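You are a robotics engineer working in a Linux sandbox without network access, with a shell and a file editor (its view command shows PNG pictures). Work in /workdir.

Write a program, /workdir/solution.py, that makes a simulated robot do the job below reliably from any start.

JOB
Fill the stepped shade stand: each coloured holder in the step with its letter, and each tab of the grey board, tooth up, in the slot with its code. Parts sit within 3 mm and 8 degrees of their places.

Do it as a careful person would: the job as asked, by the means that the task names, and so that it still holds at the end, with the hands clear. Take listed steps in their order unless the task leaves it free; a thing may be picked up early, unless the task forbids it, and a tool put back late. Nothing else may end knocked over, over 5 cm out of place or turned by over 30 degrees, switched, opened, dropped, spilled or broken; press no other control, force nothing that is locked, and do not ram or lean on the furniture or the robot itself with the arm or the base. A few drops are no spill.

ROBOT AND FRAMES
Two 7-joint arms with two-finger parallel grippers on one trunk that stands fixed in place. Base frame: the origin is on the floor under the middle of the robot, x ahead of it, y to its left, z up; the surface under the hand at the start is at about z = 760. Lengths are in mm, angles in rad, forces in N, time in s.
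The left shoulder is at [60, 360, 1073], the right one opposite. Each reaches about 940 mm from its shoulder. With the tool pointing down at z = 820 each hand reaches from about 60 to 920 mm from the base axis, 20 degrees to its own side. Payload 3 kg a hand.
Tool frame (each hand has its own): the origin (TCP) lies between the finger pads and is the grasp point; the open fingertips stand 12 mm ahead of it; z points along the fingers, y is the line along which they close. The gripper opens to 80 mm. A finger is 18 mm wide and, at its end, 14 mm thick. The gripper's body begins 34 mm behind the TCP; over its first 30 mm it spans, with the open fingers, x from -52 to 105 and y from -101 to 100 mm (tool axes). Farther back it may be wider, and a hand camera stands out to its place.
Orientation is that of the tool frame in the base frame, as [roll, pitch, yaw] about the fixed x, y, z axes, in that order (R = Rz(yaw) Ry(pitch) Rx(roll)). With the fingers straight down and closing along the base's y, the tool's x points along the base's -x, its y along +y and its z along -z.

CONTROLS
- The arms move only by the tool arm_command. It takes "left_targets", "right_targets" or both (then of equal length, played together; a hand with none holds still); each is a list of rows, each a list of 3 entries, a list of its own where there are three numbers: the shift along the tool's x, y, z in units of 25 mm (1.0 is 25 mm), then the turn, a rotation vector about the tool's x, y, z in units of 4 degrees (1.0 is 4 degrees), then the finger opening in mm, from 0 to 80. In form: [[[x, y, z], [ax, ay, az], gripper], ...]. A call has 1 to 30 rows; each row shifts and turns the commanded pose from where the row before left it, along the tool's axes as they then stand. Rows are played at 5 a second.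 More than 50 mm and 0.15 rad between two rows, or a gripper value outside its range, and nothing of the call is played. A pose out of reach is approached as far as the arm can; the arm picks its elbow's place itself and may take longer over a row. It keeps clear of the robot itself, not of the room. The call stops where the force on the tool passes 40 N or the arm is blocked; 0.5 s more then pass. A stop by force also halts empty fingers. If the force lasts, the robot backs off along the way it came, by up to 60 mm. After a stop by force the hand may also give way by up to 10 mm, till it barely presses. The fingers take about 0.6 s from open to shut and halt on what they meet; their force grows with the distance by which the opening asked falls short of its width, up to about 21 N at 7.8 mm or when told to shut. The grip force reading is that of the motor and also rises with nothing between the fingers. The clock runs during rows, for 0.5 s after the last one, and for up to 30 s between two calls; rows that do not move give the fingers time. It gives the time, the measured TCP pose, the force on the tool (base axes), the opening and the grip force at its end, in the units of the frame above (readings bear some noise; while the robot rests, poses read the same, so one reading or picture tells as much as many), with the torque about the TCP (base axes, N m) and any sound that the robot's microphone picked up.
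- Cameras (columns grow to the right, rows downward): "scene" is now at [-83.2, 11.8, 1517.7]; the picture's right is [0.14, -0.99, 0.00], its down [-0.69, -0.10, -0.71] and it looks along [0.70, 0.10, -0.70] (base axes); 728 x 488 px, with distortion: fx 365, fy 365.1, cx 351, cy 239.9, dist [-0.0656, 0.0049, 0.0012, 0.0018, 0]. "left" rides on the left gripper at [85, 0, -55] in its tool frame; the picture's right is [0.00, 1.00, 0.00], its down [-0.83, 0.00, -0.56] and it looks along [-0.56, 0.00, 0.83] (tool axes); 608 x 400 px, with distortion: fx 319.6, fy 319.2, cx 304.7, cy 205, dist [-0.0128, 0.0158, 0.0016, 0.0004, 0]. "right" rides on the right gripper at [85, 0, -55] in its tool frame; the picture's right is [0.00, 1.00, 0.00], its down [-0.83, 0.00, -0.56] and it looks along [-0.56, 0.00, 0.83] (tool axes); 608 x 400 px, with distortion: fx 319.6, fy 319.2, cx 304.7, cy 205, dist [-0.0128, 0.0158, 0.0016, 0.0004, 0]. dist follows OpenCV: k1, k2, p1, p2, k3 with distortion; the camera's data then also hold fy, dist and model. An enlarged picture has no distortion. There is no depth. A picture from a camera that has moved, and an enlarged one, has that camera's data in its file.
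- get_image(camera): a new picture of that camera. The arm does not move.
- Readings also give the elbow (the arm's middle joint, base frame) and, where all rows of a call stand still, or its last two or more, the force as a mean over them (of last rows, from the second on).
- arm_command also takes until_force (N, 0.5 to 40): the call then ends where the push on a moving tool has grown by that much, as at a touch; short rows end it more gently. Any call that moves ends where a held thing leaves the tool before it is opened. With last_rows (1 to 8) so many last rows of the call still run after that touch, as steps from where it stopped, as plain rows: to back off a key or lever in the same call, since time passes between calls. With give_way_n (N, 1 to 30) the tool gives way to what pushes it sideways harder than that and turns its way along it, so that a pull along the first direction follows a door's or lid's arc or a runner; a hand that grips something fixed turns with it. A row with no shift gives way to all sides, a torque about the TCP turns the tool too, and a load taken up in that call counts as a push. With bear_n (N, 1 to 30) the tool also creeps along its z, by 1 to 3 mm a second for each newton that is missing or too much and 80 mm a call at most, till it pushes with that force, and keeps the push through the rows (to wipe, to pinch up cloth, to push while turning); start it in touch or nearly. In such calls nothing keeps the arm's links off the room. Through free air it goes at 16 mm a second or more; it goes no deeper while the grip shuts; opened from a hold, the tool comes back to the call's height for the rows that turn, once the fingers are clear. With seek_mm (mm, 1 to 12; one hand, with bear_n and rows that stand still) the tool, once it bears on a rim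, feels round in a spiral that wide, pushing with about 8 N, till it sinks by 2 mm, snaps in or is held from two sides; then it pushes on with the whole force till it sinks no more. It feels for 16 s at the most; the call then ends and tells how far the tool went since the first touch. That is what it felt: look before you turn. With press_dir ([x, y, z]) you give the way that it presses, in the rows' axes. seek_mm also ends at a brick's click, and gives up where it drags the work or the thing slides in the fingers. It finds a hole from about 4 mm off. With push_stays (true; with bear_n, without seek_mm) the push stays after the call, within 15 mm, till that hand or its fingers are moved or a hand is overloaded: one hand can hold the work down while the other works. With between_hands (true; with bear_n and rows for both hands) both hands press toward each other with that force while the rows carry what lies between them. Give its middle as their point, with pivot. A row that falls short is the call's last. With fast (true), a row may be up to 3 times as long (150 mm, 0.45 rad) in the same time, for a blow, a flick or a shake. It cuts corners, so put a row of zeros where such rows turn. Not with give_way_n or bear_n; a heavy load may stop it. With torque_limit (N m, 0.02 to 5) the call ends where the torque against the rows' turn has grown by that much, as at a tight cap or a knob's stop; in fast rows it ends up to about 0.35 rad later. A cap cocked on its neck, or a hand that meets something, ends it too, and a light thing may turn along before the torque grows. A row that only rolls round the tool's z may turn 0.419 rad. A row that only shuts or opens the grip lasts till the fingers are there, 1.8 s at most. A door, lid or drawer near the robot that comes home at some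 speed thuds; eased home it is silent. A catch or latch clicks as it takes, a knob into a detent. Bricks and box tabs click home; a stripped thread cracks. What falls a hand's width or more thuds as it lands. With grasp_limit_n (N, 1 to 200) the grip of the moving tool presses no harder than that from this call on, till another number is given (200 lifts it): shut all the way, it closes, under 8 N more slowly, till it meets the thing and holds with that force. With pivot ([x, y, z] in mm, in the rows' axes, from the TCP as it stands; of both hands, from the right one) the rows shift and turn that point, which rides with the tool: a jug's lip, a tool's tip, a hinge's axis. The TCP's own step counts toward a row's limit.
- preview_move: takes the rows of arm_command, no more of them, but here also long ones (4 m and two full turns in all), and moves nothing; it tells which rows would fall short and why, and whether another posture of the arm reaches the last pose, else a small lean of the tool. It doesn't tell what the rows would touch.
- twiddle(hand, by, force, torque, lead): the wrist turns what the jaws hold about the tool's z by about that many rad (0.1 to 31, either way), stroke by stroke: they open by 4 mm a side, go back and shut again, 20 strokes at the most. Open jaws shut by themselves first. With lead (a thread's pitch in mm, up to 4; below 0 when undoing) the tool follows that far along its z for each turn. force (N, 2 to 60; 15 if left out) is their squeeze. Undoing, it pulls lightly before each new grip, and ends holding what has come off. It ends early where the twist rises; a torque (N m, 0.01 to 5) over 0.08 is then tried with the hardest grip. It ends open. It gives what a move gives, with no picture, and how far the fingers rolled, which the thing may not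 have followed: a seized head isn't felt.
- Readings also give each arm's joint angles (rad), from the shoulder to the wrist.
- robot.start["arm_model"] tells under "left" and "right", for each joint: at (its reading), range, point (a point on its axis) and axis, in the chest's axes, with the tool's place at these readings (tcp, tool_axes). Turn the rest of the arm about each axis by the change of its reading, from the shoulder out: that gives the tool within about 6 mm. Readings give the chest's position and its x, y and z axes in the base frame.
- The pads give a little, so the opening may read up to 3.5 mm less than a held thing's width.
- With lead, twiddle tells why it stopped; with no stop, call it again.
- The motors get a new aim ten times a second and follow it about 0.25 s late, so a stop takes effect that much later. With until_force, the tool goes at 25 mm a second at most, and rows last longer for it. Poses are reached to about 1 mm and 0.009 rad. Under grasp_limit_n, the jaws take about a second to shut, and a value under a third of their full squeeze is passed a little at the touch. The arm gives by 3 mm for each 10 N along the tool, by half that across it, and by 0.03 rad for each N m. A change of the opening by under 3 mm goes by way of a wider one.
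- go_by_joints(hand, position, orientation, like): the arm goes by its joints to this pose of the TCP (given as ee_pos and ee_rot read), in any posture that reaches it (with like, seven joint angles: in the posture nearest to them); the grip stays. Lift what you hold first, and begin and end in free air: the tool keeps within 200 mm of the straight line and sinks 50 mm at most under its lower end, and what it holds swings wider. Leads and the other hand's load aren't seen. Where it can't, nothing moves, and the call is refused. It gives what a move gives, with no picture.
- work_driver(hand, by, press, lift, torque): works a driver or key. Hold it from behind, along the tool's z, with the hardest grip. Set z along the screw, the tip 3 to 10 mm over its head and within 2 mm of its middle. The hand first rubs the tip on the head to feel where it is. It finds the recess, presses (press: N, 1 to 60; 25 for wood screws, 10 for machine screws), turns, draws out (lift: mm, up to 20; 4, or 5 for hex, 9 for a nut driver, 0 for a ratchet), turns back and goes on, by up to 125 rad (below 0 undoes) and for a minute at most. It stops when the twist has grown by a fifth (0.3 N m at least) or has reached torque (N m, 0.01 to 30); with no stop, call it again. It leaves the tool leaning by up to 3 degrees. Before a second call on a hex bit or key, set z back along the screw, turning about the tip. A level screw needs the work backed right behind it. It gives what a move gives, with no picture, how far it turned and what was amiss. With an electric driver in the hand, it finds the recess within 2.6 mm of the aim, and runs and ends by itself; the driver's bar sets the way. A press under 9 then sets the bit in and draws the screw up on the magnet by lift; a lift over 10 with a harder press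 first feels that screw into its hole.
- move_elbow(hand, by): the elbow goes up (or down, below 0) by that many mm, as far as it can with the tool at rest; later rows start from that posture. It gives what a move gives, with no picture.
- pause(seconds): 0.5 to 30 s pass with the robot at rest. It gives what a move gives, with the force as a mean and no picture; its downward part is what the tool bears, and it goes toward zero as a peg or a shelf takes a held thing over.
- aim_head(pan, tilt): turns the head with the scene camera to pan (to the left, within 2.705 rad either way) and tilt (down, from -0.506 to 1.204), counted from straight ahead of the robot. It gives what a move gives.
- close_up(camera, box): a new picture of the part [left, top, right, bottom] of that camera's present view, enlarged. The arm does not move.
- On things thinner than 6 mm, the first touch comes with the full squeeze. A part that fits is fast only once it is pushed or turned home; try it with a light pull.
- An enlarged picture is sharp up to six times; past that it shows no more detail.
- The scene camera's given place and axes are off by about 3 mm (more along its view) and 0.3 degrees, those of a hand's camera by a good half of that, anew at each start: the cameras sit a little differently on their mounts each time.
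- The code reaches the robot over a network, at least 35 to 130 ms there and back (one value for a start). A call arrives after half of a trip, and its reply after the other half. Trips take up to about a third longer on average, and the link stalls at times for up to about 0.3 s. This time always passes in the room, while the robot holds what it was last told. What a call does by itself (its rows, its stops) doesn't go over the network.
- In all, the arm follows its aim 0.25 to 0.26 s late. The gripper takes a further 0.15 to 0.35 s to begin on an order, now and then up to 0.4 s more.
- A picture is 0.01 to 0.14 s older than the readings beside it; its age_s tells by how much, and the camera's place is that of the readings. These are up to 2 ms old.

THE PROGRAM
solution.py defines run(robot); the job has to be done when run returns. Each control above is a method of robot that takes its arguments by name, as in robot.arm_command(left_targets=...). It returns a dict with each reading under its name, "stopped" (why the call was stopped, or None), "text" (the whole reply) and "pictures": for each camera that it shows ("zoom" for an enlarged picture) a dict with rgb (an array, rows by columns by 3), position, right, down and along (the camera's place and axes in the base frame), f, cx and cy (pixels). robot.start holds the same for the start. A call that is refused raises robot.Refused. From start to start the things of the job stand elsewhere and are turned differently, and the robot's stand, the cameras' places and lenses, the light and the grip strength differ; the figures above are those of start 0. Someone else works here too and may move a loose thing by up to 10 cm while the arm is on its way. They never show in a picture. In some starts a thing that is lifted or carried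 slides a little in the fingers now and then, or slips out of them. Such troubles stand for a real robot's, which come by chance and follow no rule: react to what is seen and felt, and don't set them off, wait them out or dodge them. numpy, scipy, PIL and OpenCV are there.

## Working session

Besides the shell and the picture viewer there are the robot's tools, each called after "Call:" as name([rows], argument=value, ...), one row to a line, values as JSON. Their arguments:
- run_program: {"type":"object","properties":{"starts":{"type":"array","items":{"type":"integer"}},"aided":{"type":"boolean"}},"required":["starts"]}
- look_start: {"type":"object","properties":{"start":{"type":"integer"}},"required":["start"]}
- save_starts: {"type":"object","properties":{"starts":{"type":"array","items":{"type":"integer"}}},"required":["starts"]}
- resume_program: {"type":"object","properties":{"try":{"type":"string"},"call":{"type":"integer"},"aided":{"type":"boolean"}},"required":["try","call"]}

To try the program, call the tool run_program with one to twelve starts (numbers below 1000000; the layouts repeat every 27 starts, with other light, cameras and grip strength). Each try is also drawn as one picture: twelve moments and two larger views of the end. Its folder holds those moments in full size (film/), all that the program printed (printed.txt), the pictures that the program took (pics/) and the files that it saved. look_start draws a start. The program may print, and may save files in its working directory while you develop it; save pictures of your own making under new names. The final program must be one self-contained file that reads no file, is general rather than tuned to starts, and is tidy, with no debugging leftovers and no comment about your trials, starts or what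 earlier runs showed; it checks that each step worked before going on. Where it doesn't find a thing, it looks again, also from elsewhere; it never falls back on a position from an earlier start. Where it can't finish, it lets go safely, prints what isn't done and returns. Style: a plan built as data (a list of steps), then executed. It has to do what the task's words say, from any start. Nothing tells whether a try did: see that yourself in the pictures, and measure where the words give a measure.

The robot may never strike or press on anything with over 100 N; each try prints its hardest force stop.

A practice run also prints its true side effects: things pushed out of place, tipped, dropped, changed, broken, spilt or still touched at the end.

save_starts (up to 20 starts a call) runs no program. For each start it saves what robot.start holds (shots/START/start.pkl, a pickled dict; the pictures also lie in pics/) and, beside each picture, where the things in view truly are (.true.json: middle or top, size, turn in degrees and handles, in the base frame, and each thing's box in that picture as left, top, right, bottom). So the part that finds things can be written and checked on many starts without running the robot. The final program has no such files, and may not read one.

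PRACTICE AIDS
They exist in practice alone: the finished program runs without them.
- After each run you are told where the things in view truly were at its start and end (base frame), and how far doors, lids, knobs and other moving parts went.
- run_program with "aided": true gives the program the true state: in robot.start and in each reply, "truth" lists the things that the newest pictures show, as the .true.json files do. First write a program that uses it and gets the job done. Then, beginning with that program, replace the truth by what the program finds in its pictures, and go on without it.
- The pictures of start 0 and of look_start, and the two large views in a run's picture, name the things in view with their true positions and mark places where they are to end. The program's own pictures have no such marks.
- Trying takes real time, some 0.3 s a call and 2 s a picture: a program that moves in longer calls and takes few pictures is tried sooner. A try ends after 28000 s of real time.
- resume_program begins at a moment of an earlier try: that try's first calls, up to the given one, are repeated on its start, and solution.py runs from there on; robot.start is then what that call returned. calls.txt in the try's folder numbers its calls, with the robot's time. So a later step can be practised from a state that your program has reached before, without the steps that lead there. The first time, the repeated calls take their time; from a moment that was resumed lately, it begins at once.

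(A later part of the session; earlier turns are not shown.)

```bash
cd /workdir && cat src/5_parts_handling.py; sed -n 1,330p src/6_job.py
```

```text
# ---------------------------------------------------------------------------- how the parts are handled

class Thing:
    """frame is where the thing was last seen, or None while that is unknown."""

    def __init__(self, name, shape):
        self.name, self.shape, self.frame = name, shape, None

    def __str__(self):
        return self.name

    def middle(self, frame=None):
        return place(self.frame if frame is None else frame, self.shape.centre)

    def offset_from(self, frame):
        return norm(self.middle() - self.middle(frame)), gap(self.frame, frame)[1]

    def surroundings(self, frame=None, margin=0):
        outward = self.shape.corners - self.shape.centre
        corners = self.shape.centre + 1.25 * outward + margin * np.sign(outward)
        return place(self.frame if frame is None else frame, corners)


class Part(Thing):
    """A thing that is carried. berth is what it sits in; sighting is the last close view of it."""

    def __init__(self, name, shape, code):
        super().__init__(f"{name} {code}", shape)
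        self.code, self.berth, self.sighting, self.mishaps = code, None, None, 0

    def lies(self):
        return abs(self.frame[2, self.long_axis]) < 0.7

    def levelled(self):
        """The frame that the part rolls into when level fingers close on it."""
        _, first, second = np.roll(self.frame[2, :3], -self.long_axis)
        roll = np.degrees(np.arctan2(first, second)) if self.lies() else 0.0
        return self.frame @ about(self.shape.centre, turn("xyz"[self.long_axis], 45 - (roll + 45) % 90))

    def spine(self):
        """The frame in the middle of a lying part that has y along the part and x level."""
        along = self.frame[:3, self.long_axis]
        level = turn("z", heading(along) - 90)[:3, 0]
        return frame_of(self.middle(), [level, along, np.cross(level, along)])

    def breadth(self):
        """How wide the lying part is for level fingers."""
        return float(self.widths @ abs(inv(self.levelled()) @ self.spine())[:3, 0])

    def makeshift_tools(self, choices, flip):
        """Tool frames in the spine's frame, and finger openings, for rows of choices.

        A row holds: how far along the part (a share), how far aside, how much too high, and by
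        how many degrees the hand is skewed, leans along the part and rolls over it.
        """
        along, aside, high, skew, _, roll = choices.T
        breadth, slant = self.breadth(), abs(np.tan(np.radians(skew)))
        tools = np.tile(np.eye(4), (len(choices), 1, 1))
        tools[:, :3, :3] = Rotation.from_euler("ZXY", choices[:, 3:], degrees=True).as_matrix()
        tools = tools @ turn("z", flip) @ DOWN
        x, y, z = tools[:, 2, :3].T
        tips = FINGER_TIP * z - 9 * abs(x) + breadth / 2 * abs(y) + np.maximum(0, -aside * y)
        tools[:, :2, 3] = aside[:, None] * tools[:, :2, 1]
        tools[:, 1, 3] += along * (self.grippable - (breadth / 2 + 4) * slant - abs(aside) / 5)
        tools[:, 2, 3] = high - self.grip_depth - tips
        return tools, breadth * np.hypot(1, slant) + 18 * slant + 2 * abs(aside) + abs(roll) / 4 + 10


# A way to hold a part: the tool's frame in the part's, the part's width there, the finger
# openings for taking and for leaving it, and how much it is disliked. slack leads from that
# frame to the one before the fingers close, if they are to draw the part straight.
Grip = namedtuple("Grip", "frame width taking leaving cost slack", defaults=[np.eye(4)])


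class Berth:
    """A place for a part: the thing that carries it, its frame on that, and how deep it goes in."""

    def __init__(self, carrier, local, depth):
        self.carrier, self.local, self.depth = carrier, local, depth

    @property
    def frame(self):
        return self.carrier.frame @ self.local


def holder_grips():
    for roll, flip, offset, lean, depth in itertools.product(
            (0, 90, 180, 270), (-90, 90), (0, -20, 20, -37, 37), spread(45, 15), (6, 8, 15)):
        if depth == 15 or roll == 0:
            rise = 12 * np.cos(np.radians(lean)) + 9 * abs(np.sin(np.radians(lean))) - depth
            frame = (shift(*HOLDER.centre) @ turn("y", roll) @ shift(0, offset, 12 + rise)
                     @ turn("x", lean) @ turn("z", flip) @ DOWN)
            yield Grip(frame, 24.0, 38.0, 31.0, abs(offset) / 30 + abs(lean) / 15 + 2 * (depth < 8))


def tab_grips():
    """Grips on the flat of the handle and, less liked, across its edges."""
    for flip, lean in itertools.product((0, 180), spread(30, 7.5)):
        for height in (37.5, 39.5):
            frame = shift(z=height - abs(lean) / 12) @ turn("x", lean) @ turn("z", flip - 90) @ DOWN
            yield Grip(frame, 3.0, 26.0, 17.0, abs(lean) / 12 + (height - 37.5) / 2)
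        frame = shift(z=46) @ turn("y", lean) @ turn("z", flip) @ DOWN
        yield Grip(frame, 9.6, 17.0, 16.0, 2.5 + abs(lean) / 12)


class Holder(Part):
    long_axis, grips = 1, list(holder_grips())
    drop, safe_entry, tolerance = 2.5, 1.5, (2.0, 3.0)
    viewing_offsets = [(-60, 0, 165)]
    least_support = 0.6
    widths, grippable, grip_depth = np.array([24.0, 100.0, 24.0]), 45.0, 3.0
    leeway = [(-1, 1), (-23, 23), (0, 8), (-45, 45), (-50, 50), (-25, 25)]
    dislikes = np.array([1, 1 / 15, 1 / 4, 1 / 10, 1 / 30, 1 / 6])

    def __init__(self, letter):
        super().__init__("holder", HOLDER, letter)

    def refit(self, frame, view, reach=6.0):
        return refit_holder(self.code, frame, view, reach)

    def refit_held(self, frame, view):
        return fit_shape(HOLDER, frame, [view], (1, 3, 3, 4, 2, 0.5), reaches=(3.0, 2.0, 1.2, 0.8))


class Tab(Part):
    long_axis, grips = 2, list(tab_grips())
    drop, safe_entry, tolerance = 2.5, 6.0, (3.0, 7.0)
    viewing_offsets = [(-110, 0, 125), (110, 0, 125)]
    least_support = 0.68
    widths, grippable, grip_depth = np.array([3.0, 9.6, 57.0]), 22.0, 4.0
    leeway = [(-1, 0.5), (-23, 23), (0, 3), (-50, 50), (-35, 35), (-0.5, 0.5)]
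    dislikes = np.array([1, 1 / 15, 1 / 4, 1 / 20, 1 / 10, 0])

    def __init__(self, code):
        super().__init__("tab", TAB, code)

    def refit(self, frame, view, reach=3.0):
        motions = desk_motions(self.middle(frame), spread(reach, 1))
        fit = search_shape(TAB, frame, view, motions, (0.7, 0.7, 1, 2, 2, 2), blur=0.6, tries=2)
        match = code_matches(fit.frame, view)[CODES.index(self.code)]
        return Fit(fit.frame, (fit.support + match) / 2)

    def refit_held(self, frame, view):
        return fit_shape(TAB, frame, [view], (0.7, 0.7, 0.4, 1, 1, 0.5), reaches=(1.2, 0.8))


# ---------------------------------------------------------------------------- what is where

OPEN_SPOTS = [(-70, 0), (-52, -135), (-52, 135)]


class Desk:
    """What is known of the desk and the things on it."""

    def __init__(self):
        self.board, self.stand = Thing("the board", BOARD), Thing("the stand", STAND)
        self.holders = {letter: Holder(letter) for letter in LETTERS}
        self.tabs = {code: Tab(code) for code in CODES}
        self.parts = [*self.holders.values(), *self.tabs.values()]
        self.sockets = [Berth(self.board, shift(x, y), SOCKET_DEPTH) for x, y in SOCKETS]
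        self.homes = {}
        for (letter, digit), tab in self.tabs.items():
            floor = shift(SLOT_X, SLOT_Y[digit], HOLDER_HEIGHT - SLOT_DEPTH)
            self.homes[tab] = Berth(self.holders[letter], floor, SLOT_DEPTH)
        self.chart = self.ground = None
        self.scans = []

    def on_board(self, points):
        return place(self.board.frame, points)

    def solids(self, *without):
        return [(thing.frame, thing.shape.boxes) for thing in [self.board, self.stand, *self.parts]
                if thing.frame is not None and thing not in without]

    def terrain(self, without=None):
        return Terrain(self.chart, self.ground, self.board.frame, self.solids(without))

    def draw_map(self):
        """Works out from the scans how high the clutter beside and behind the board stands."""
        points = np.vstack([place(view.frame, cloud) for view, cloud in self.scans])
        x, y, _ = place(inv(self.board.frame), points).T
        around = (x > -BOARD_HALF[0]) & ((x > BOARD_HALF[0]) | (abs(y) > BOARD_HALF[1]))
        chart = Chart(self.chart.xy.mean((0, 1)), 399, 621, 3.0)
        heights = clutter_heights(chart, points[around])
        self.ground = np.float32(DESK_Z + chart.value(heights, self.chart.xy, 0))
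        note("map", np.save("heights.npy", heights))

    def at_home(self, part):
        return part.berth is not None and part.berth is self.homes[part]

    def waiting_tabs(self, letters=LETTERS):
        return [tab for code, tab in self.tabs.items() if code[0] in letters and not self.at_home(tab)]

    def free_sockets(self):
        return [socket for socket in self.sockets if all(tab.berth is not socket for tab in self.parts)]

    def note_place(self, part, frame):
        """Notes where a part has been seen, and what it sits in there."""
        part.frame, part.berth = frame, None
        for berth in [self.homes[part]] + (self.free_sockets() if isinstance(part, Tab) else []):
            if berth.carrier.frame is not None and np.less(part.offset_from(berth.frame), part.tolerance).all():
                part.frame, part.berth = berth.frame, berth

    def relocate(self, thing, motion):
        """Notes that a thing has moved; the parts that sit in it have gone along."""
        thing.frame = motion @ thing.frame
        for part in self.parts:
            if part.berth and part.berth.carrier is thing:
                self.relocate(part, motion)

    @contextlib.contextmanager
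    def supposing(self, berths):
        """Within the block, the given parts sit in the given berths."""
        truth = {part: (part.frame, part.berth) for part in berths}
        try:
            for part, berth in berths.items():
                part.frame, part.berth = berth.frame, berth
            yield
        finally:
            for part in berths:
                part.frame, part.berth = truth[part]

    def open_spots(self, part, rests):
        """Free places on the front of the board, for the part turned in each of the given ways."""
        terrain, spots = self.terrain(part), []
        for (x, y), yaw, rest in itertools.product(OPEN_SPOTS, range(0, 360, 45), rests):
            turned = turn("z", yaw) @ rest @ shift(*-part.shape.centre)
            frame = shift(x, y, -place(turned, part.shape.corners)[:, 2].min()) @ turned
            points = place(frame, part.shape.skin)
            if terrain.room(self.on_board(points), 6) > -1 and points[:, 0].min() > -BOARD_HALF[0] - 4:
                spots.append(Berth(self.board, frame, 0.0))
        return spots

    def stops_for(self, part):
        """Free places where the part can be put down, to be taken up again in another way."""
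        if isinstance(part, Tab):
            return self.free_sockets()
        return self.open_spots(part, [turn("x", pitch) for pitch in (0, 90, -90)])


# ---------------------------------------------------------------------------- moving and looking

class Lookout(Desk):
    """The robot at the desk: it moves one arm at a time through free air, and looks at things."""

    def __init__(self, robot):
        super().__init__()
        self.robot = robot
        self.arms = [Arm(robot, side) for side in SIDES]
        self.scene_lens = Lens(robot.start["pictures"]["scene"])
        self.scene_camera = camera_frame(robot.start["pictures"]["scene"])
        self.busy_arm = self.held = self.grip = None

    @staticmethod
    def parking_place(arm):
        side = SIDES[arm.side]
        return shift(385, 450 * side, 940) @ turn("z", -45 * side) @ DOWN

    def travel(self, arm, goal, opening=None):
        """Takes an arm through free air to the goal; the other arm makes way first."""
        if self.busy_arm not in (None, arm):
            self.park()
        self.busy_arm = arm
        arm.raise_elbow()
        opening = arm.width if opening is None else opening
        carried = np.vstack([both_fingers(FINGER_SKIN, width) for width in (arm.width, opening)])
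        if self.held:
            carried = np.vstack([carried, place(inv(self.grip.frame), self.held.shape.skin)])
        terrain = self.terrain(self.held)
        routes = [terrain.route(arm.model, [arm.aim, goal], carried)]
        for x, y in [(-60, 60)] if self.held else [(-190, 140), (-60, 60)]:
            if min(cost for _, cost in routes) > 90:
                hub = self.on_board((x, y * SIDES[arm.side], 0))
                hub[2] = max(DESK_Z + 130, min(arm.aim[2, 3], goal[2, 3]))
                turning = [shift(*hub - frame[:3, 3]) @ frame for frame in (arm.aim, goal)]
                routes.append(terrain.route(arm.model, [arm.aim, *turning, goal], carried))
                note("detour", np.array([cost for _, cost in routes]))
        if not self.held:
            arm.opening = opening
        arm.move(min(routes, key=lambda route: route[1] + 2 * len(route[0]))[0], wait=1)
        if self.held:
            self.held.frame = arm.pose @ inv(self.grip.frame)

    def park(self):
        if self.busy_arm:
            self.travel(self.busy_arm, self.parking_place(self.busy_arm))
            self.busy_arm = None

    def overview(self, points=None):
        """A picture from the head, enlarged around the points if any are given."""
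        self.park()
        box = self.scene_lens.box_around(self.scene_camera, points)
        picture = self.robot.close_up(camera="scene", box=box)["pictures"]["zoom"]
        return View(picture, self.scene_lens, camera_frame(picture))

    def desk_overview(self):
        return self.overview(self.on_board(corners_of(block(200, 400, 0, 200, 50))))

    def watch(self, target, offsets, points=None, arms=None, yaw=-45, subject=None):
        """A picture of the target from a hand's camera, taken from about one of the offsets."""
        terrain = self.terrain(subject)
        choices = []
        for arm, offset in itertools.product([self.busy_arm] if self.held else arms or self.arms, offsets):
            offset = self.board.frame[:3, :3] @ offset
            cost, tool = terrain.viewpoint(arm.model, target, offset, yaw * SIDES[arm.side])
            choices.append((cost + 3 * (arm is not self.busy_arm), arm, tool))
        cost, arm, tool = min(choices, key=lambda choice: choice[0])
        if tool is None:
            raise Trouble("no hand can get to look there")
        note("watch", arm.side, target, cost, tool[:3, 3], heading(tool[:, 1]) - 90, np.degrees(np.arccos(-tool[2, 2])))
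        self.travel(arm, tool, opening=80.0)
        return arm.look(points)

    def watch_from(self, arm, look, points=None):
        target, eye = np.multiply(look[:2], (1, SIDES[arm.side], 1))
        return self.watch(self.on_board(target), [eye - target], points, [arm], look[2])

    def scan(self, view):
        """Measures the depths in the view just taken, by two more pictures from close by."""
        arm, terrain, others = self.busy_arm, self.terrain(), []
        middle = arm.aim
        for axis in view.frame[:3, :2].T:
            tools = np.array([shift(*step * axis) @ middle for step in (BASELINE, -BASELINE)])
            costs = terrain.strain(arm.model, tools, (80, 80), spare=4) - tools[:, 2, 3] / BASELINE
            if np.isinf(costs).all():
                return
            arm.move([tools[costs.argmin()]], wait=1)
            others.append(arm.look())
        self.scans.append((view, surface_points(view, others)))

    def for_seeing(self, thing, view):
        """The view, told which other things may hide the thing."""
        view = copy.copy(view)
        view.solids = view.solids + self.solids(thing)
        return view

    def check_carrier(self, thing, view, far=False):
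        """Brings the board, or the stand with its holders, up to date; tells if the view shows it."""
        shape, view = thing.shape, copy.copy(view)
        seated = [holder for holder in self.holders.values() if thing is self.stand and self.at_home(holder)]
        for holder in seated:
            shape = shape.joined(HOLDER, holder.berth.local[:3, 3])
        view.solids = view.solids + self.solids(thing, *seated)
        fit = find_level(shape, thing.frame, view) if far else refit_level(shape, thing.frame, view, 4.5)
        note("carrier", thing, fit.support, thing.middle(fit.frame) - thing.middle(), heading((inv(thing.frame) @ fit.frame)[:, 0]))
        if fit.support > 0.55:
            self.relocate(thing if thing is self.board else self.stand, fit.frame @ inv(thing.frame))
        return fit.support > 0.55 or (fit.support > 0.42 and thing.offset_from(fit.frame)[0] < 1)

    def search_carriers(self):
        """Finds the board and the stand anew; each look goes a little past them, for a held part."""
        missing = [self.stand, self.board]
        for past in ((0, 110, 0), (0, -110, 0), (-100, 0, 0), (100, 0, 0)):
            view = self.watch(self.stand.middle() + past, [(-90, 0, 260)], yaw=0)
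            missing = [thing for thing in missing if not self.check_carrier(thing, view, far=True)]
            if not missing:
                return
        raise Trouble(f"{missing[0]} is nowhere to be seen")

    def inspect(self, part):
        """Has a close look at a part where it is thought to be, and finds it anew if it is not there."""
        if part.frame is not None:
            view = self.watch(part.middle(), part.viewing_offsets, part.surroundings(), subject=part)
            if isinstance(part, Holder) and self.at_home(part):
                self.check_carrier(self.stand, view)
            part.sighting = self.for_seeing(part, view)
            fit = part.refit(part.frame, part.sighting)
            note("inspect", part, fit.support, part.middle(fit.frame) - part.middle(), np.degrees(rotation_of(inv(part.frame) @ fit.frame)))
            if fit.support > part.least_support:
                return self.note_place(part, fit.frame)
        last, part.frame, part.berth = part.frame, None, None
        search = self.search_holder if isinstance(part, Holder) else self.search_tab
        self.note_place(part, search(part, last))

    def search_views(self):
        """Ever new sets of pictures of the desk, first from the head and then from the hands."""
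        if all(self.holders[letter].berth is None for letter in LETTERS):
            yield [view for view, _ in self.scans]
        yield [self.desk_overview()]
        for arm in self.arms:
            yield [self.watch_from(arm, look) for look in SURVEY[1:]]

    def resting_guesses(self, view, x, y, yaw):
        """Where a holder may rest that a view shows at (x, y), taken to lie on the desk."""
        guesses = [(x, y, DESK_Z + 3, yaw)]
        for _, z in STEPS:
            ground = self.stand.frame[2, 3] + z + 3
            spot = view.eye + ((x, y, DESK_Z + 18) - view.eye) * (1 - (ground - DESK_Z) / (view.eye[2] - DESK_Z - 18))
            if norm((spot - self.stand.middle())[:2]) < 85:
                guesses.append((*spot[:2], ground, yaw))
        return guesses

    def search_holder(self, holder, last):
        chart = Chart(self.on_board((50, 0, 0)), 220, 460, 3.0)
        hints = [] if last is None else [(1, *holder.middle(last)[:2], heading(last[:, 0]))]
        spotted = (guess for views in self.search_views() for guess in guess_holder(holder.code, views, chart))
        for merit, x, y, yaw in itertools.islice(itertools.chain(hints, spotted), 6):
            spot = np.array([x, y, DESK_Z + 18])
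            note("guess", holder, merit, spot)
            for eye in ((-60, 0, 190), (-30, 110, 170), (-30, -110, 170)):
                try:
                    view = self.watch(spot, [eye], spot + corners_of(block(70, 70, 0, 0)))
                except Trouble:
                    continue
                closer = guess_holder(holder.code, [view], Chart(spot, 130, 130, 3.0))
                if not closer:
                    break
                holder.sighting = self.for_seeing(holder, view)
                guesses = self.resting_guesses(view, *closer[0][1:]) + [(x, y, DESK_Z + 3, yaw)]
                fit = fit_holder(holder.code, guesses, holder.sighting)
                note("search", holder, fit.support, holder.middle(fit.frame), np.degrees(rotation_of(fit.frame)))
                if fit.support > holder.least_support:
                    return fit.frame
        raise Trouble(f"{holder} is nowhere to be seen")

    def search_tab(self, tab, last):
        raise Trouble(f"{tab} is nowhere to be seen")


# ---------------------------------------------------------------------------- handling

HOVER = 45.0

# Where a part is tried, one after another, relative to where its berth is seen; None is a fresh look.
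NUDGES = [(0, 0), (0, 0), (1.5, 0), (-1.5, 0), (0, 1.8), (0, -1.8), None, (0, 0), (3, 0), (-3, 0), (0, 3.6), (0, -3.6)]

Leg = namedtuple("Leg", "arm grip berth")


class Handler(Lookout):
    """Takes parts up and puts them down."""

    def legs_to(self, part, goal):
        """The cheapest series of legs that takes the part to the berth; empty if there is none."""
        terrain = self.terrain(part)
        frames, _, taking, leaving, dislike, _ = map(np.array, zip(*part.grips))
        dislike = dislike + np.random.default_rng(part.mishaps).random(len(frames)) * min(part.mishaps, 3)
        dislike = 6 + np.concatenate([dislike + 0.5 * (arm is not self.busy_arm) for arm in self.arms])

        def strains(frame, openings):
            return np.concatenate([terrain.strain(arm.model, frame @ frames, openings) for arm in self.arms])

        berths = [goal]
        departures = [strains(part.levelled(), taking) + dislike]
        arrivals = [strains(raised(goal.frame, part.drop), leaving)]
        if np.isinf(departures[0]).all() or np.isinf(arrivals[0]).all():
            return []
        if np.isinf(departures[0] + arrivals[0]).all():
            berths = self.stops_for(part) + berths
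            at_stops = [strains(stop.frame, taking) for stop in berths[:-1]]
            departures, arrivals = departures + [strain + dislike for strain in at_stops], at_stops + arrivals
        costs = np.array(departures)[:, None] + np.array(arrivals)[None]
        chain = cheapest_chain(np.pad(costs.min(2), ((0, 1), (1, 0)), constant_values=np.inf))
        choices = [divmod(costs[a, b - 1].argmin(), len(frames)) for a, b in zip(chain, chain[1:])]
        return [Leg(self.arms[arm], part.grips[grip], berths[b - 1]) for (arm, grip), b in zip(choices, chain[1:])]

    def makeshift_grip(self, part):
        """The arm and grip that best fit the little room round a lying part, if any does."""
        terrain, spine, found = self.terrain(part), part.spine(), []
        in_spine = inv(spine) @ part.levelled()
        straight = np.array([1, 0, 1, 0, 1, 0])

        def cost(choices, arm, flip):
            tools, openings = part.makeshift_tools(choices.T, flip)
            swung = spine @ tools @ inv(part.makeshift_tools(choices.T * straight, flip)[0]) @ in_spine
            knocks = terrain.room(place_all(swung, part.shape.skin[::5]), 1) < -10
            return (terrain.crowding(arm.model, spine @ tools, openings) + part.dislikes @ abs(choices)
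                    + 5 * knocks + TOUCHING * np.maximum(0, np.ceil(openings - 80)))

        for arm, flip in itertools.product(self.arms, (-90, 90)):
            best = differential_evolution(cost, part.leeway, (arm, flip), maxiter=24, popsize=25, seed=part.mishaps,
                                          polish=False, vectorized=True, updating="deferred")
            note("makeshift", part, arm.side, flip, best.fun, best.x)
            (tool, held), (taking, _) = part.makeshift_tools(best.x * [np.ones(6), straight], flip)
            if best.fun < TOUCHING:
                found.append((arm, Grip(inv(in_spine) @ held, part.breadth(), taking, part.breadth() + 16,
```

```bash
cd /workdir && sed -n 330,700p src/6_job.py; cat build.py; cat ed.py
```

```text
                found.append((arm, Grip(inv(in_spine) @ held, part.breadth(), taking, part.breadth() + 16,
                                        best.fun, inv(held) @ tool)))
        return min(found, key=lambda pair: pair[1].cost, default=(None, None))

    def makeshift_legs(self, part, goal):
        """Legs that first take a part out of a tight spot and lay it down in the open."""
        arm, grip = self.makeshift_grip(part)
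        spots = self.open_spots(part, [inv(part.spine()) @ part.levelled() @ shift(*part.shape.centre)])
        if arm and spots:
            tools = np.array([raised(spot.frame, 3) @ grip.frame for spot in spots])
            strains = self.terrain(part).strain(arm.model, tools, [grip.leaving] * len(spots))
            for k in strains.argsort()[:np.isfinite(strains).sum()]:
                with self.supposing({part: spots[k]}):
                    onward = self.legs_to(part, goal)
                if onward:
                    return [Leg(arm, grip, spots[k])] + onward
        return []

    def make_room(self, part):
        """Moves the nearest tab that can be moved to a socket farther from the part; tells if one was."""
        def distance(place_or_tab):
            return norm((place_or_tab.frame[:3, 3] - part.middle())[:2])

        for tab in sorted((tab for tab in self.waiting_tabs() if tab.berth), key=distance):
            for socket in sorted(self.free_sockets(), key=distance, reverse=True):
                if distance(tab) < min(130, distance(socket) - 30):
                    legs = self.legs_to(tab, socket)
                    if len(legs) == 1:
                        self.carry(tab, legs[0])
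                        return True
        return False

    def holds(self, arm):
        skew = gap(np.eye(4), self.grip.slack)[1]
        return -0.5 - 0.3 * min(self.grip.width, 10) < arm.width - self.grip.width < 1.5 + skew / 3

    def check_hold(self, arm):
        if not self.holds(arm):
            raise Trouble(f"{self.held} is not properly between the fingers")

    def confirm(self, part, view):
        """Whether the view from over a part shows it where it was; its frame is made more exact."""
        if isinstance(part, Tab) and part.berth:
            return self.check_carrier(part.berth.carrier, view)
        view = self.for_seeing(part, view)
        fit = part.refit(part.frame, view, reach=3)
        note("hover", part, fit.support, part.middle(fit.frame) - part.middle(), np.degrees(rotation_of(inv(part.frame) @ fit.frame)))
        if fit.support < 0.4 or np.greater(part.offset_from(fit.frame), (5, 9)).any():
            return False
        part.frame = fit_shape(part.shape, fit.frame, [view, part.sighting], HOLDER_DOUBT).frame
        note("both", part, part.middle(), np.degrees(rotation_of(part.frame)))
        return True

    @staticmethod
    def reach_down(arm, tool, to_ground):
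        """Lowers the open fingers to the tool frame, or on to the ground just under it."""
        near = raised(tool, 2.0 * to_ground)
        arm.move([arm.aim_for(near)], pace=5, until_force=5)
        if gap(arm.pose, near)[0] > 4 or arm.force[2] > 4:
            raise Trouble("something is in the way of the fingers")
        arm.settle(near, within=1.0)
        if to_ground:
            arm.play([raised(arm.aim, -4.5)], pace=0.7, until_force=2)
            note("ground", (arm.pose - tool)[:3, 3], arm.force)

    def pick(self, arm, part, grip):
        """Takes the part up; tells whether it was still there."""
        self.travel(arm, raised(part.levelled() @ grip.frame @ grip.slack, HOVER), grip.taking)
        if not self.confirm(part, arm.look(part.surroundings(margin=15))):
            return False
        tool = part.levelled() @ grip.frame @ grip.slack
        self.reach_down(arm, tool, to_ground=isinstance(part, Tab) and part.lies())
        arm.set_fingers(0.0)
        x, _, z = place(inv(tool), arm.pose[:3, 3])
        self.held, self.grip, part.berth = part, grip._replace(frame=grip.frame @ shift(x, 0, z)), None
        note("gripped", part, arm.width, x, z, arm.force)
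        self.check_hold(arm)
        arm.move([raised(arm.aim, height) for height in (4, 9, 16, 28, HOVER)])
        self.check_hold(arm)
        return True

    def line_up(self, arm, berth):
        """Goes over the berth and sees how the part sits in the fingers; tells if the berth is there."""
        part = self.held
        self.travel(arm, raised(berth.frame @ self.grip.frame, berth.depth + 10 if berth.depth else 22))
        self.check_hold(arm)
        view = arm.look(np.vstack([part.surroundings(), part.surroundings(raised(part.frame, -30))]))
        fit = part.refit_held(part.frame, self.for_seeing(part, view))
        note("held", part, arm.width, fit.support, part.middle(fit.frame) - part.middle(), np.degrees(rotation_of(inv(part.frame) @ fit.frame)))
        if fit.support > 0.5:
            part.frame = fit.frame
            self.grip = self.grip._replace(frame=inv(fit.frame) @ arm.pose)
        return not berth.depth or self.check_carrier(berth.carrier, view)

    def enter(self, arm, berth, nudge):
        """Lowers the part into the berth; tells if it went in, and lifts it off the rim if not."""
        part = self.held
        goal = berth.frame @ shift(*nudge) @ self.grip.frame
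        fingers = place(goal, both_fingers(FINGER_SKIN, self.grip.leaving))
        drop = max(part.drop if berth.depth else 1.0, 2.0 - self.terrain(part).room(fingers, 1))
        above = max(berth.depth, drop) + (2.5 if berth.depth else 16)
        arm.settle(raised(goal, above), inv(self.grip.frame)[:3, 3])
        note("settled", drop, (arm.pose @ inv(self.grip.frame) - raised(berth.frame, above))[:3, 3])
        stopped = arm.play([raised(arm.aim, drop - (arm.pose - goal)[2, 3])], pace=2.5, until_force=4)
        note("entered", bool(stopped), (arm.pose @ inv(self.grip.frame) - berth.frame)[:3, 3], arm.force, arm.width)
        self.check_hold(arm)
        if stopped and berth.depth and (arm.pose - goal)[2, 3] > max(drop + 1, berth.depth - part.safe_entry):
            arm.move([raised(arm.aim, 8)])
            return False
        return True

    def put(self, arm, berth):
        part = self.held
        for nudge in NUDGES:
            if nudge is None or not self.line_up(arm, berth):
                self.search_carriers()
            elif self.enter(arm, berth, nudge):
                self.let_go(arm)
                part.frame, part.berth = berth.frame, berth
                return
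        raise Trouble(f"{part} does not go in")

    def let_go(self, arm):
        part, self.held = self.held, None
        part.frame = arm.pose @ inv(self.grip.frame)
        arm.set_fingers(max(self.grip.leaving, arm.width + 5))
        arm.move([raised(arm.aim, height) for height in (5, 12, 25, HOVER)])

    def carry(self, part, leg):
        """Takes the part along one leg; if that fails, it is put back where it came from."""
        origin = part.berth or Berth(self.board, inv(self.board.frame) @ part.frame, 0.0)
        note("leg", part, leg.arm.side, leg.grip.frame[:3, 3], leg.grip.frame[:3, 2], leg.grip.width, leg.berth.local[:3, 3])
        try:
            if self.pick(leg.arm, part, leg.grip):
                self.put(leg.arm, leg.berth)
        except Trouble as trouble:
            print(f"{part}: {trouble}")
            note("TROUBLE", part, trouble)
            part.mishaps += 1
            self.back_out(leg.arm, origin)
        self.inspect(part)

    def back_out(self, arm, origin):
        """Frees the hand after something went wrong."""
        if self.held and self.holds(arm):
            with contextlib.suppress(Trouble):
                return self.put(arm, origin)
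        if self.held:
            if arm.width > 1.5:
                arm.play([raised(arm.aim, DESK_Z + FINGER_TIP - arm.pose[2, 3])], pace=5, until_force=3)
            self.let_go(arm)
        else:
            arm.move([raised(arm.aim, HOVER)])

    def bring(self, part, berth):
        """Takes a part to a berth, in as many legs as that needs, and sees that it is there."""
        if part.frame is None:
            self.inspect(part)
        for _ in range(10):
            if part.berth is berth:
                return
            loose = part.berth is None and part.lies()
            legs = self.legs_to(part, berth) or loose and self.makeshift_legs(part, berth)
            if legs:
                self.carry(part, legs[0])
            elif not (loose and self.make_room(part)):
                part.mishaps += 1
                raise Trouble(f"no hand has room to take {part} to its place")
        if part.berth is not berth:
            raise Trouble(f"{part} does not stay in its place")


# ---------------------------------------------------------------------------- the job

UNMAPPED_HEIGHT = 240.0

# Looks in the board's frame, for the left arm and mirrored for the right: (target, eye, tool yaw).
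SURVEY = [((0, 380, 60), (-230, 520, 330), -30), ((50, 250, 70), (-230, 250, 330), 0),
          ((80, 270, 80), (-40, 110, 340), 40), ((120, 270, 60), (120, 110, 340), 60),
          ((160, 90, 40), (130, 270, 340), -80)]
CALIBRATION = [((32, 0, 22), (150, 30, 230), -165), ((32, 0, 22), (32, 10, 260), -100),
               ((32, 0, 22), (10, 120, 230), -80), ((32, 0, 22), (-90, 0, 230), 0)]


class Job(Handler):
    """The steps that get the job done."""

    def clear_view(self):
        """Takes both arms to the side, keeping their height until they are off the desk."""
        for arm in self.arms:
            goal = self.parking_place(arm)
            arm.move([raised(goal, max(0.0, arm.pose[2, 3] - goal[2, 3])), goal])

    def find_board(self):
        for guess in guess_board(self.overview()):
            view = self.overview(place(guess, 1.3 * BOARD_WITH_STAND.corners))
            fit = fit_board(guess, view)
            if fit.support > 0.5:
                self.board.frame = self.stand.frame = fit.frame
                self.scene_lens.white = board_white(view, fit.frame)
                self.chart = Chart(self.on_board((60, 0, 0)), 400, 620, 1.0)
                over_desk = place(inv(fit.frame), self.chart.at(DESK_Z))[..., 0] > -BOARD_HALF[0] - 30
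                self.ground = np.float32(DESK_Z + over_desk * UNMAPPED_HEIGHT)
                return
        raise Trouble("the stand is not in view")

    def map_desk(self):
        for arm, look in itertools.product(self.arms, SURVEY):
            self.scan(self.watch_from(arm, look))
        if len(self.scans) < 2 * len(SURVEY) - 1:
            raise Trouble("the desk has not been seen well enough")
        from_afar = self.board.frame
        fit = max((refit_board(from_afar, view) for view, _ in self.scans[2::5]), key=lambda fit: fit.support)
        note("near", fit.support, (fit.frame - from_afar)[:3, 3])
        if fit.support > 0.5:
            self.board.frame = self.stand.frame = fit.frame
            self.scene_lens.seat = inv(self.scene_camera) @ fit.frame @ inv(from_afar) @ self.scene_camera
        self.draw_map()

    def calibrate_cameras(self):
        stand = self.on_board(corners_of(block(62, 120, 20, 20, 32)))
        views = [self.watch_from(arm, look, stand) for arm in self.arms[::-1] for look in CALIBRATION]
        board = self.board.frame = self.stand.frame = calibrate(self.board.frame, views)
        for view in views:
            view.lens.white = board_white(view, board)
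        letters = step_letters(views[-1], board, views[-1].lens.white)
        if letters is None:
            raise Trouble("the letters of the steps are not clear")
        for letter, (x, z) in zip(letters, STEPS):
            self.homes[self.holders[letter]] = Berth(self.stand, shift(x, 0, z), POCKET_DEPTH)
        note("board", board[:3, 3], heading(board[:, 0]), letters)
        self.draw_map()

    def read_tabs(self):
        frames, matches = np.array([socket.frame for socket in self.sockets]), []
        for group in np.split(frames, 2):
            points = place_all(group, corners_of(block(8, 10, 0, TAB_LENGTH))).reshape(-1, 3)
            view = self.watch(points.mean(0), [(-150, 0, 160), (150, 0, 160)], points)
            matches += [code_matches(frame, view) for frame in group]
        matches = np.array(matches)
        sockets, codes = linear_sum_assignment(-matches)
        note("codes", [CODES[k] for k in codes], matches[sockets, codes], (matches.argmax(1) == codes).all())
        if matches[sockets, codes].min() < 0.4:
            raise Trouble("the codes of the tabs are not clear")
        for socket, code in zip(self.sockets, codes):
            self.note_place(self.tabs[CODES[code]], socket.frame)

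    def find_holder(self, letter):
        self.inspect(self.holders[letter])

    def seat_holder(self, letter):
        self.bring(self.holders[letter], self.homes[self.holders[letter]])

    def urgency(self, tab):
        """Tabs that are held by their edges go first, while there is room beside them."""
        legs = [] if tab.frame is None else self.legs_to(tab, self.homes[tab])
        if not legs:
            return (-tab.mishaps - 1,)
        first, last = legs[0], legs[-1]
        return -tab.mishaps, last.grip.width, first.grip.width, -len(legs), first.arm is self.busy_arm

    def insert_tab(self, letter):
        """Puts one more tab into the holder."""
        if self.at_home(self.holders[letter]) and self.waiting_tabs(letter):
            tab = max(self.waiting_tabs(letter), key=self.urgency)
            self.bring(tab, self.homes[tab])

    def has_way_home(self, tab, socket):
        """Whether the tab can be fetched from the socket once the rows before its own are full."""
        earlier = {other: self.homes[other] for other in self.waiting_tabs(LETTERS[:LETTERS.index(tab.code[0])])
                   if self.at_home(self.holders[other.code[0]])}
        with self.supposing({**earlier, tab: socket}):
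            return bool(self.legs_to(tab, self.homes[tab]))

    def free_tabs(self):
        """Moves each tab that full rows would box in to a socket that stays within reach."""
        for tab in self.waiting_tabs():
            if tab.berth and self.at_home(self.holders[tab.code[0]]) and not self.has_way_home(tab, tab.berth):
                for socket in sorted(self.free_sockets(), key=lambda socket: socket.local[0, 3]):
                    if len(self.legs_to(tab, socket)) == 1 and self.has_way_home(tab, socket):
                        self.bring(tab, socket)
                        break

    def check_work(self):
        """Looks over the filled stand, and more closely at each part that is in doubt."""
        view = self.watch(self.stand.middle() + (0, 0, 40), [(-130, 0, 160)],
                          place(self.stand.frame, corners_of(block(50, 60, 10, 100, 32))))
        if not self.check_carrier(self.stand, view):
            self.search_carriers()
        for tab in filter(self.at_home, self.tabs.values()):
            fit = tab.refit(tab.frame, self.for_seeing(tab, view))
            note("check", tab, fit.support, np.array(tab.offset_from(fit.frame)))
            if fit.support < tab.least_support or np.greater(tab.offset_from(fit.frame), tab.tolerance).any():
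                self.inspect(self.holders[tab.code[0]])
                self.inspect(tab)


Step = namedtuple("Step", "title action arguments needed")

SEATING = [Step(f"seat holder {letter}", Job.seat_holder, (letter,), False) for letter in LETTERS]
FILLING = {letter: [Step(f"put a tab into holder {letter}", Job.insert_tab, (letter,), False)] * len(SLOT_Y)
           for letter in LETTERS}

# The rows are filled from the front, since a full row keeps the hand from the one before it.
# A step that is already done costs nothing, so the repeats only catch up on what is missing.
PLAN = [
    Step("clear the view", Job.clear_view, (), True),
    Step("find the stand", Job.find_board, (), True),
    Step("map the desk", Job.map_desk, (), True),
    Step("calibrate the hand cameras", Job.calibrate_cameras, (), True),
    Step("read the tabs", Job.read_tabs, (), True),
    *[Step(f"find holder {letter}", Job.find_holder, (letter,), False) for letter in LETTERS],
    *SEATING,
    *FILLING["A"],
    *SEATING,
    Step("free the tabs that would be boxed in", Job.free_tabs, (), False),
    *FILLING["B"],
    *FILLING["C"],
    Step("check the work", Job.check_work, (), False),
    *SEATING,
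    *FILLING["A"], *FILLING["B"], *FILLING["C"],
    Step("clear the hands", Job.park, (), False),
]
ATTEMPTS = 3


def attempt(job, step):
    for _ in range(ATTEMPTS):
        try:
            step.action(job, *step.arguments)
            return True
        except (Trouble, job.robot.Refused) as trouble:
            print(f"{step.title}: {trouble}")
            note("TROUBLE", step.title, trouble)
    return False


def run(robot):
    job = Job(robot)
    for step in PLAN:
        note("STEP", step.title)
        if not attempt(job, step) and step.needed:
            break
    undone = [part.name for part in job.parts if not job.at_home(part)]
    print("Not in place: " + ", ".join(undone) if undone else "All holders and tabs are in their places.")
import sys,glob,re,pickle,numpy as np
mode=sys.argv[1]
parts=sorted(glob.glob('src/[0-9]*.py'))
text=''.join(open(p).read() for p in parts)
for extra in sys.argv[2:]: text+='\n\n'+open(extra).read()
if mode=='dev':
    st=pickle.load(open('shots/0/start.pkl','rb'))
    base={k:st[k] for k in ('arm_model','chest position','chest axes')}
    text+='\n_BASE=%r\n'%pickle.dumps(base)+open('dev.py').read()
else:
    text=''.join(l for l in text.splitlines(True) if not re.match(r'\s*note\(',l)).rstrip()+'\n'
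open('solution.py','w').write(text)
print(len(text.splitlines()),'lines')
def edit(path,*pairs):
    s=open(path).read()
    for a,b in zip(pairs[::2],pairs[1::2]):
        assert s.count(a)==1,(s.count(a),a[:80])
        s=s.replace(a,b)
    open(path,'w').write(s)
def between(path,a,b,new):
    s=open(path).read();i=s.index(a);j=s.index(b,i) if b else len(s)
    open(path,'w').write(s[:i]+new+s[j:])
```

```bash
cd /workdir && cat dev.py; cat lg.py; cat off.py; cat slid.py; cat t44.py; ls runs; ls exp
```

```text
# ---- development wrapper
import pickle as _pk, time as _tm
class _Spy:
    def __init__(s, robot):
        s._r = robot; s.Refused = robot.Refused; s.start = dict(robot.start); s.n = 0; s.t = s.start.get('t'); s.truth = s.start.get('truth')
        if 'arm_model' not in s.start or 'left' not in s.start.get('pictures', {}):
            base = _pk.loads(_BASE)
            for k in base:
                if k == 'pictures' or k not in s.start: s.start[k] = base[k]
        s.f = open('log.pkl', 'wb'); s._keep('start', {}, s.start)
    def _keep(s, name, kw, r):
        r = dict(r)
        if r.get('pictures'):
            r['pictures'] = {k: dict(p, rgb=cv2.imencode('.png', p['rgb'])[1]) for k, p in r['pictures'].items()}
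        _pk.dump((name, kw, r), s.f); s.f.flush()
    def __getattr__(s, name):
        def call(**kw):
            s.n += 1
            try:
                r = getattr(s._r, name)(**kw)
            except s.Refused as e:
                s._keep(name, kw, {'refused': str(e)}); raise
            s._keep(name, kw, r); s.t = r.get('t', s.t); s.reply = r
            return r
        return call
_run = run
_DEV = None
def note(*a):
    line = ' '.join(str(np.round(np.asarray(x, float), 2).tolist()) if isinstance(x, (np.ndarray, float, np.floating)) else str(x) for x in a)
    with open('notes.txt', 'a') as f: f.write(f'[{_DEV.n} t{_DEV.t}] {line}\n')
def run(robot):
    global _DEV
    _DEV = _Spy(robot)
    t = _tm.process_time(); w = _tm.time()
    try:
        _run(_DEV)
    finally:
        note('END cpu', _tm.process_time() - t, 'wall', _tm.time() - w)
import pickle,cv2,numpy as np,glob,sys
def load(d):
    out=[]
    f=open(d+'/log.pkl','rb')
    while True:
        try: n,kw,r=pickle.load(f)
        except (EOFError,pickle.UnpicklingError): break
        if r.get('pictures'):
            r['pictures']={k:dict(p,rgb=cv2.imdecode(p['rgb'],1)) for k,p in r['pictures'].items()}
        out.append((n,kw,r))
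    return out
def montage(path,ims,cols,scale=1,labels=None):
    W,H=int(608*scale),int(400*scale)
    t=[]
    for i,im in enumerate(ims):
        im=np.ascontiguousarray(np.clip(im,0,255).astype(np.uint8))
        if im.ndim==2: im=np.dstack([im]*3)
        k=min(W/im.shape[1],H/im.shape[0]);im=cv2.resize(im,None,fx=k,fy=k,interpolation=cv2.INTER_AREA)
        c=np.zeros((H,W,3),np.uint8);c[:im.shape[0],:im.shape[1]]=im[:H,:W]
        cv2.putText(c,str(labels[i] if labels else i),(3,14),0,.5,(255,255,0),1);t.append(c)
    while len(t)%cols: t.append(t[0]*0)
    cv2.imwrite(path,np.vstack([np.hstack(t[i:i+cols]) for i in range(0,len(t),cols)])[:,:,::-1])
if __name__=='__main__':
    # lg.py rundir cols scale [call numbers or a:b]
    L=load(sys.argv[1]);sel=[]
    for a in sys.argv[4:]:
        sel+=list(range(*map(int,a.split(':')))) if ':' in a else [int(a)]
    idx=[i for i,(n,kw,r) in enumerate(L) if n in('close_up','get_image') and (not sel or i in sel)]
    montage('v/a.png',[list(L[i][2]['pictures'].values())[0]['rgb'] for i in idx],int(sys.argv[2]),float(sys.argv[3]),idx)
import pickle,json,time,glob,lg,sys
exec(''.join(open(p).read() for p in sorted(glob.glob('src/[0-9]*.py'))))
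def note(*a): pass
np.set_printoptions(suppress=True,precision=2,linewidth=170)
def views_of(d):
    L=lg.load(d);st=L[0][2]
    lens={k:Lens(st['pictures'][k]) for k in ('scene','left','right')}
    V={k:[] for k in lens};last=st;A={}
    for i,(n,kw,r) in enumerate(L):
        if 'left_ee_pos' in r: last=r
        if n=='close_up' and 'pictures' in r:
            k=kw['camera'];sol=[];P=None
            if k!='scene':
                P=shift(*last[k+'_ee_pos']);P[:3,:3]=Rotation.from_euler('xyz',last[k+'_ee_rot']).as_matrix();sol=[(P,gripper_boxes(last[k+'_gripper_width'])[len(HAND_BOXES):])]
            v=View(r['pictures']['zoom'],lens[k],camera_frame(r['pictures']['zoom']) if P is None else P@CAMERA_MOUNT,sol);v.tool=P;v.call=i;v.truth=r.get('truth');V[k].append(v);A[i]=v
    V['all']=A
    return st,lens,V
def true_board(st):
    tabs=np.array([t['centre'] for t in st['truth'] if t['name']=='sample tab']);c=(tabs.min(0)+tabs.max(0))/2-[34,0,28]
    return shift(c[0],c[1],766)
def overlay(v,*pairs,k=2):
    im=cv2.resize(v.rgb,None,fx=k,fy=k,interpolation=cv2.INTER_CUBIC).clip(0,255).astype(np.uint8)
    for (shape,frame),col in zip(pairs,[(0,255,0),(255,0,255),(0,255,255)]*9):
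        _,px,_=v.edge_points(shape,frame)
        for p in px: cv2.circle(im,tuple(int(round(x)) for x in (p+.5)*k-.5),1,col,-1)
    return im
# in-hand drift of carried parts from truth logs
import sys,lg,numpy as np,pickle
from scipy.spatial.transform import Rotation as R
def load(d):
    f=open(d+'/log.pkl','rb');out=[]
    while True:
        try: n,kw,r=pickle.load(f)
        except EOFError: return out
        r.pop('pictures',None);out.append((n,kw,r))
for d in sys.argv[1:]:
    L=load(d);ref=None;n=0;ev=[]
    for i,(nm,kw,r) in enumerate(L):
        if nm!='arm_command' or 'refused' in r: continue
        side='left' if 'left_targets' in kw else 'right';g=kw[side+'_targets'][-1][2];w=r[side+'_gripper_width']
        if r['stopped'] and 'left the tool' in r['stopped']: ev.append(f'LOST@{i}')
        if g>0 or w<1.5: ref=None;continue
        P=np.array(r[side+'_ee_pos']);Rm=R.from_euler('xyz',r[side+'_ee_rot']).as_matrix()
        T=[t for t in r.get('truth') or [] if t['name']==('tab holder' if w>15 else 'sample tab')]
        T=sorted(T,key=lambda t:np.linalg.norm(t['centre']-P))
        if not T or np.linalg.norm(T[0]['centre']-P)>(60 if w>15 else 30): continue
        loc=(T[0]['centre']-P)@Rm
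        if ref is None: ref=loc;n+=1;tilt=T[0]['tilt']
        elif np.linalg.norm(loc-ref)>1.7 or (w<15 and abs(T[0]['tilt']-tilt)>2): ev.append(f'{i}:w{w:.0f}{np.round(loc-ref,1).tolist()}t{T[0]["tilt"]}');ref=loc;tilt=T[0]['tilt']
    print(d[5:],n,'carries',*ev)
exec(open('off.py').read())
import re
cases=[]
for d in sorted(glob.glob('runs/018_*')):
    st,lens,V=views_of(d);N=open(d+'/notes.txt').read();B=true_board(st)
    for k in ('left','right'):
        W=[w for w in (board_white(v,B) for v in V[k][15:19]) if w is not None];lens[k].white=np.median(W,0)
    cal=[v for k in ('right','left') for v in V[k][15:19]]
    try: B2=calibrate(B,cal)
    except Trouble as e: print(d,e);B2=B
    for m in re.finditer(r'DROP tab (\w\d) (\[.*\])\n((?:.*(?:watch|DROPVIEW|detour).*\n)*)',N):
        vs=[V['all'][int(c)] for c in re.findall(r'\[(\d+) t\S+\] DROPVIEW',m[3])];spot=np.array(eval(m[2]))
        T=[t for t in vs[0].truth if t['name']=='sample tab' and t['tilt']>3 and t['tilt']<177]
        T=sorted(T,key=lambda t:norm((t['centre']-spot)[:2]))
        cases.append(dict(run=d,code=m[1],spot=spot,board=B2,truth=vs[0].truth,views=[dict(rgb=v.rgb.astype(np.uint8),f=v.focal,c=v.middle,given=v.given,seat=v.lens.seat,white=v.lens.white,solids=v.solids) for v in vs]))
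        print(len(cases)-1,d[-2:],m[1],place(inv(B),spot),len(vs),[(place(inv(B),t['centre']).tolist(),t['yaw'],t['tilt']) for t in T[:2]])
pickle.dump(cases,open('exp/drops.pkl','wb'))
print(cases[0]['truth'][0])
lg.montage('v/a.png',[c['views'][0]['rgb'] for c in cases],4,.5,[f"{i} {c['code']}" for i,c in enumerate(cases)])
002_start1
004_start0
005_start0
006_start0
007_start0
008_start0
009_start0
010_start0
011_start1
011_start15
011_start18
011_start5
011_start6
011_start7
011_start8
011_start9
012_start0
012_start2
012_start25
012_start8
013_start0
013_start12
013_start21
013_start3
014_start0
014_start18
014_start26
014_start9
015_start100
015_start105
015_start110
015_start116
016_start5
017_start33
017_start34
017_start45
017_start53
018_start36
018_start44
018_start48
018_start50
013_start0.pkl
013_start12.pkl
013_start21.pkl
013_start3.pkl
014_start0.pkl
014_start18.pkl
014_start26.pkl
014_start9.pkl
H0.npy
H18.npy
H26.npy
H9.npy
drops.pkl
e1.py
e2.py
e3.py
e4.py
e5.py
hull.py
pts0.npy
pts18.npy
pts26.npy
pts9.npy
st0.pkl
st18.pkl
st26.pkl
st9.pkl
```

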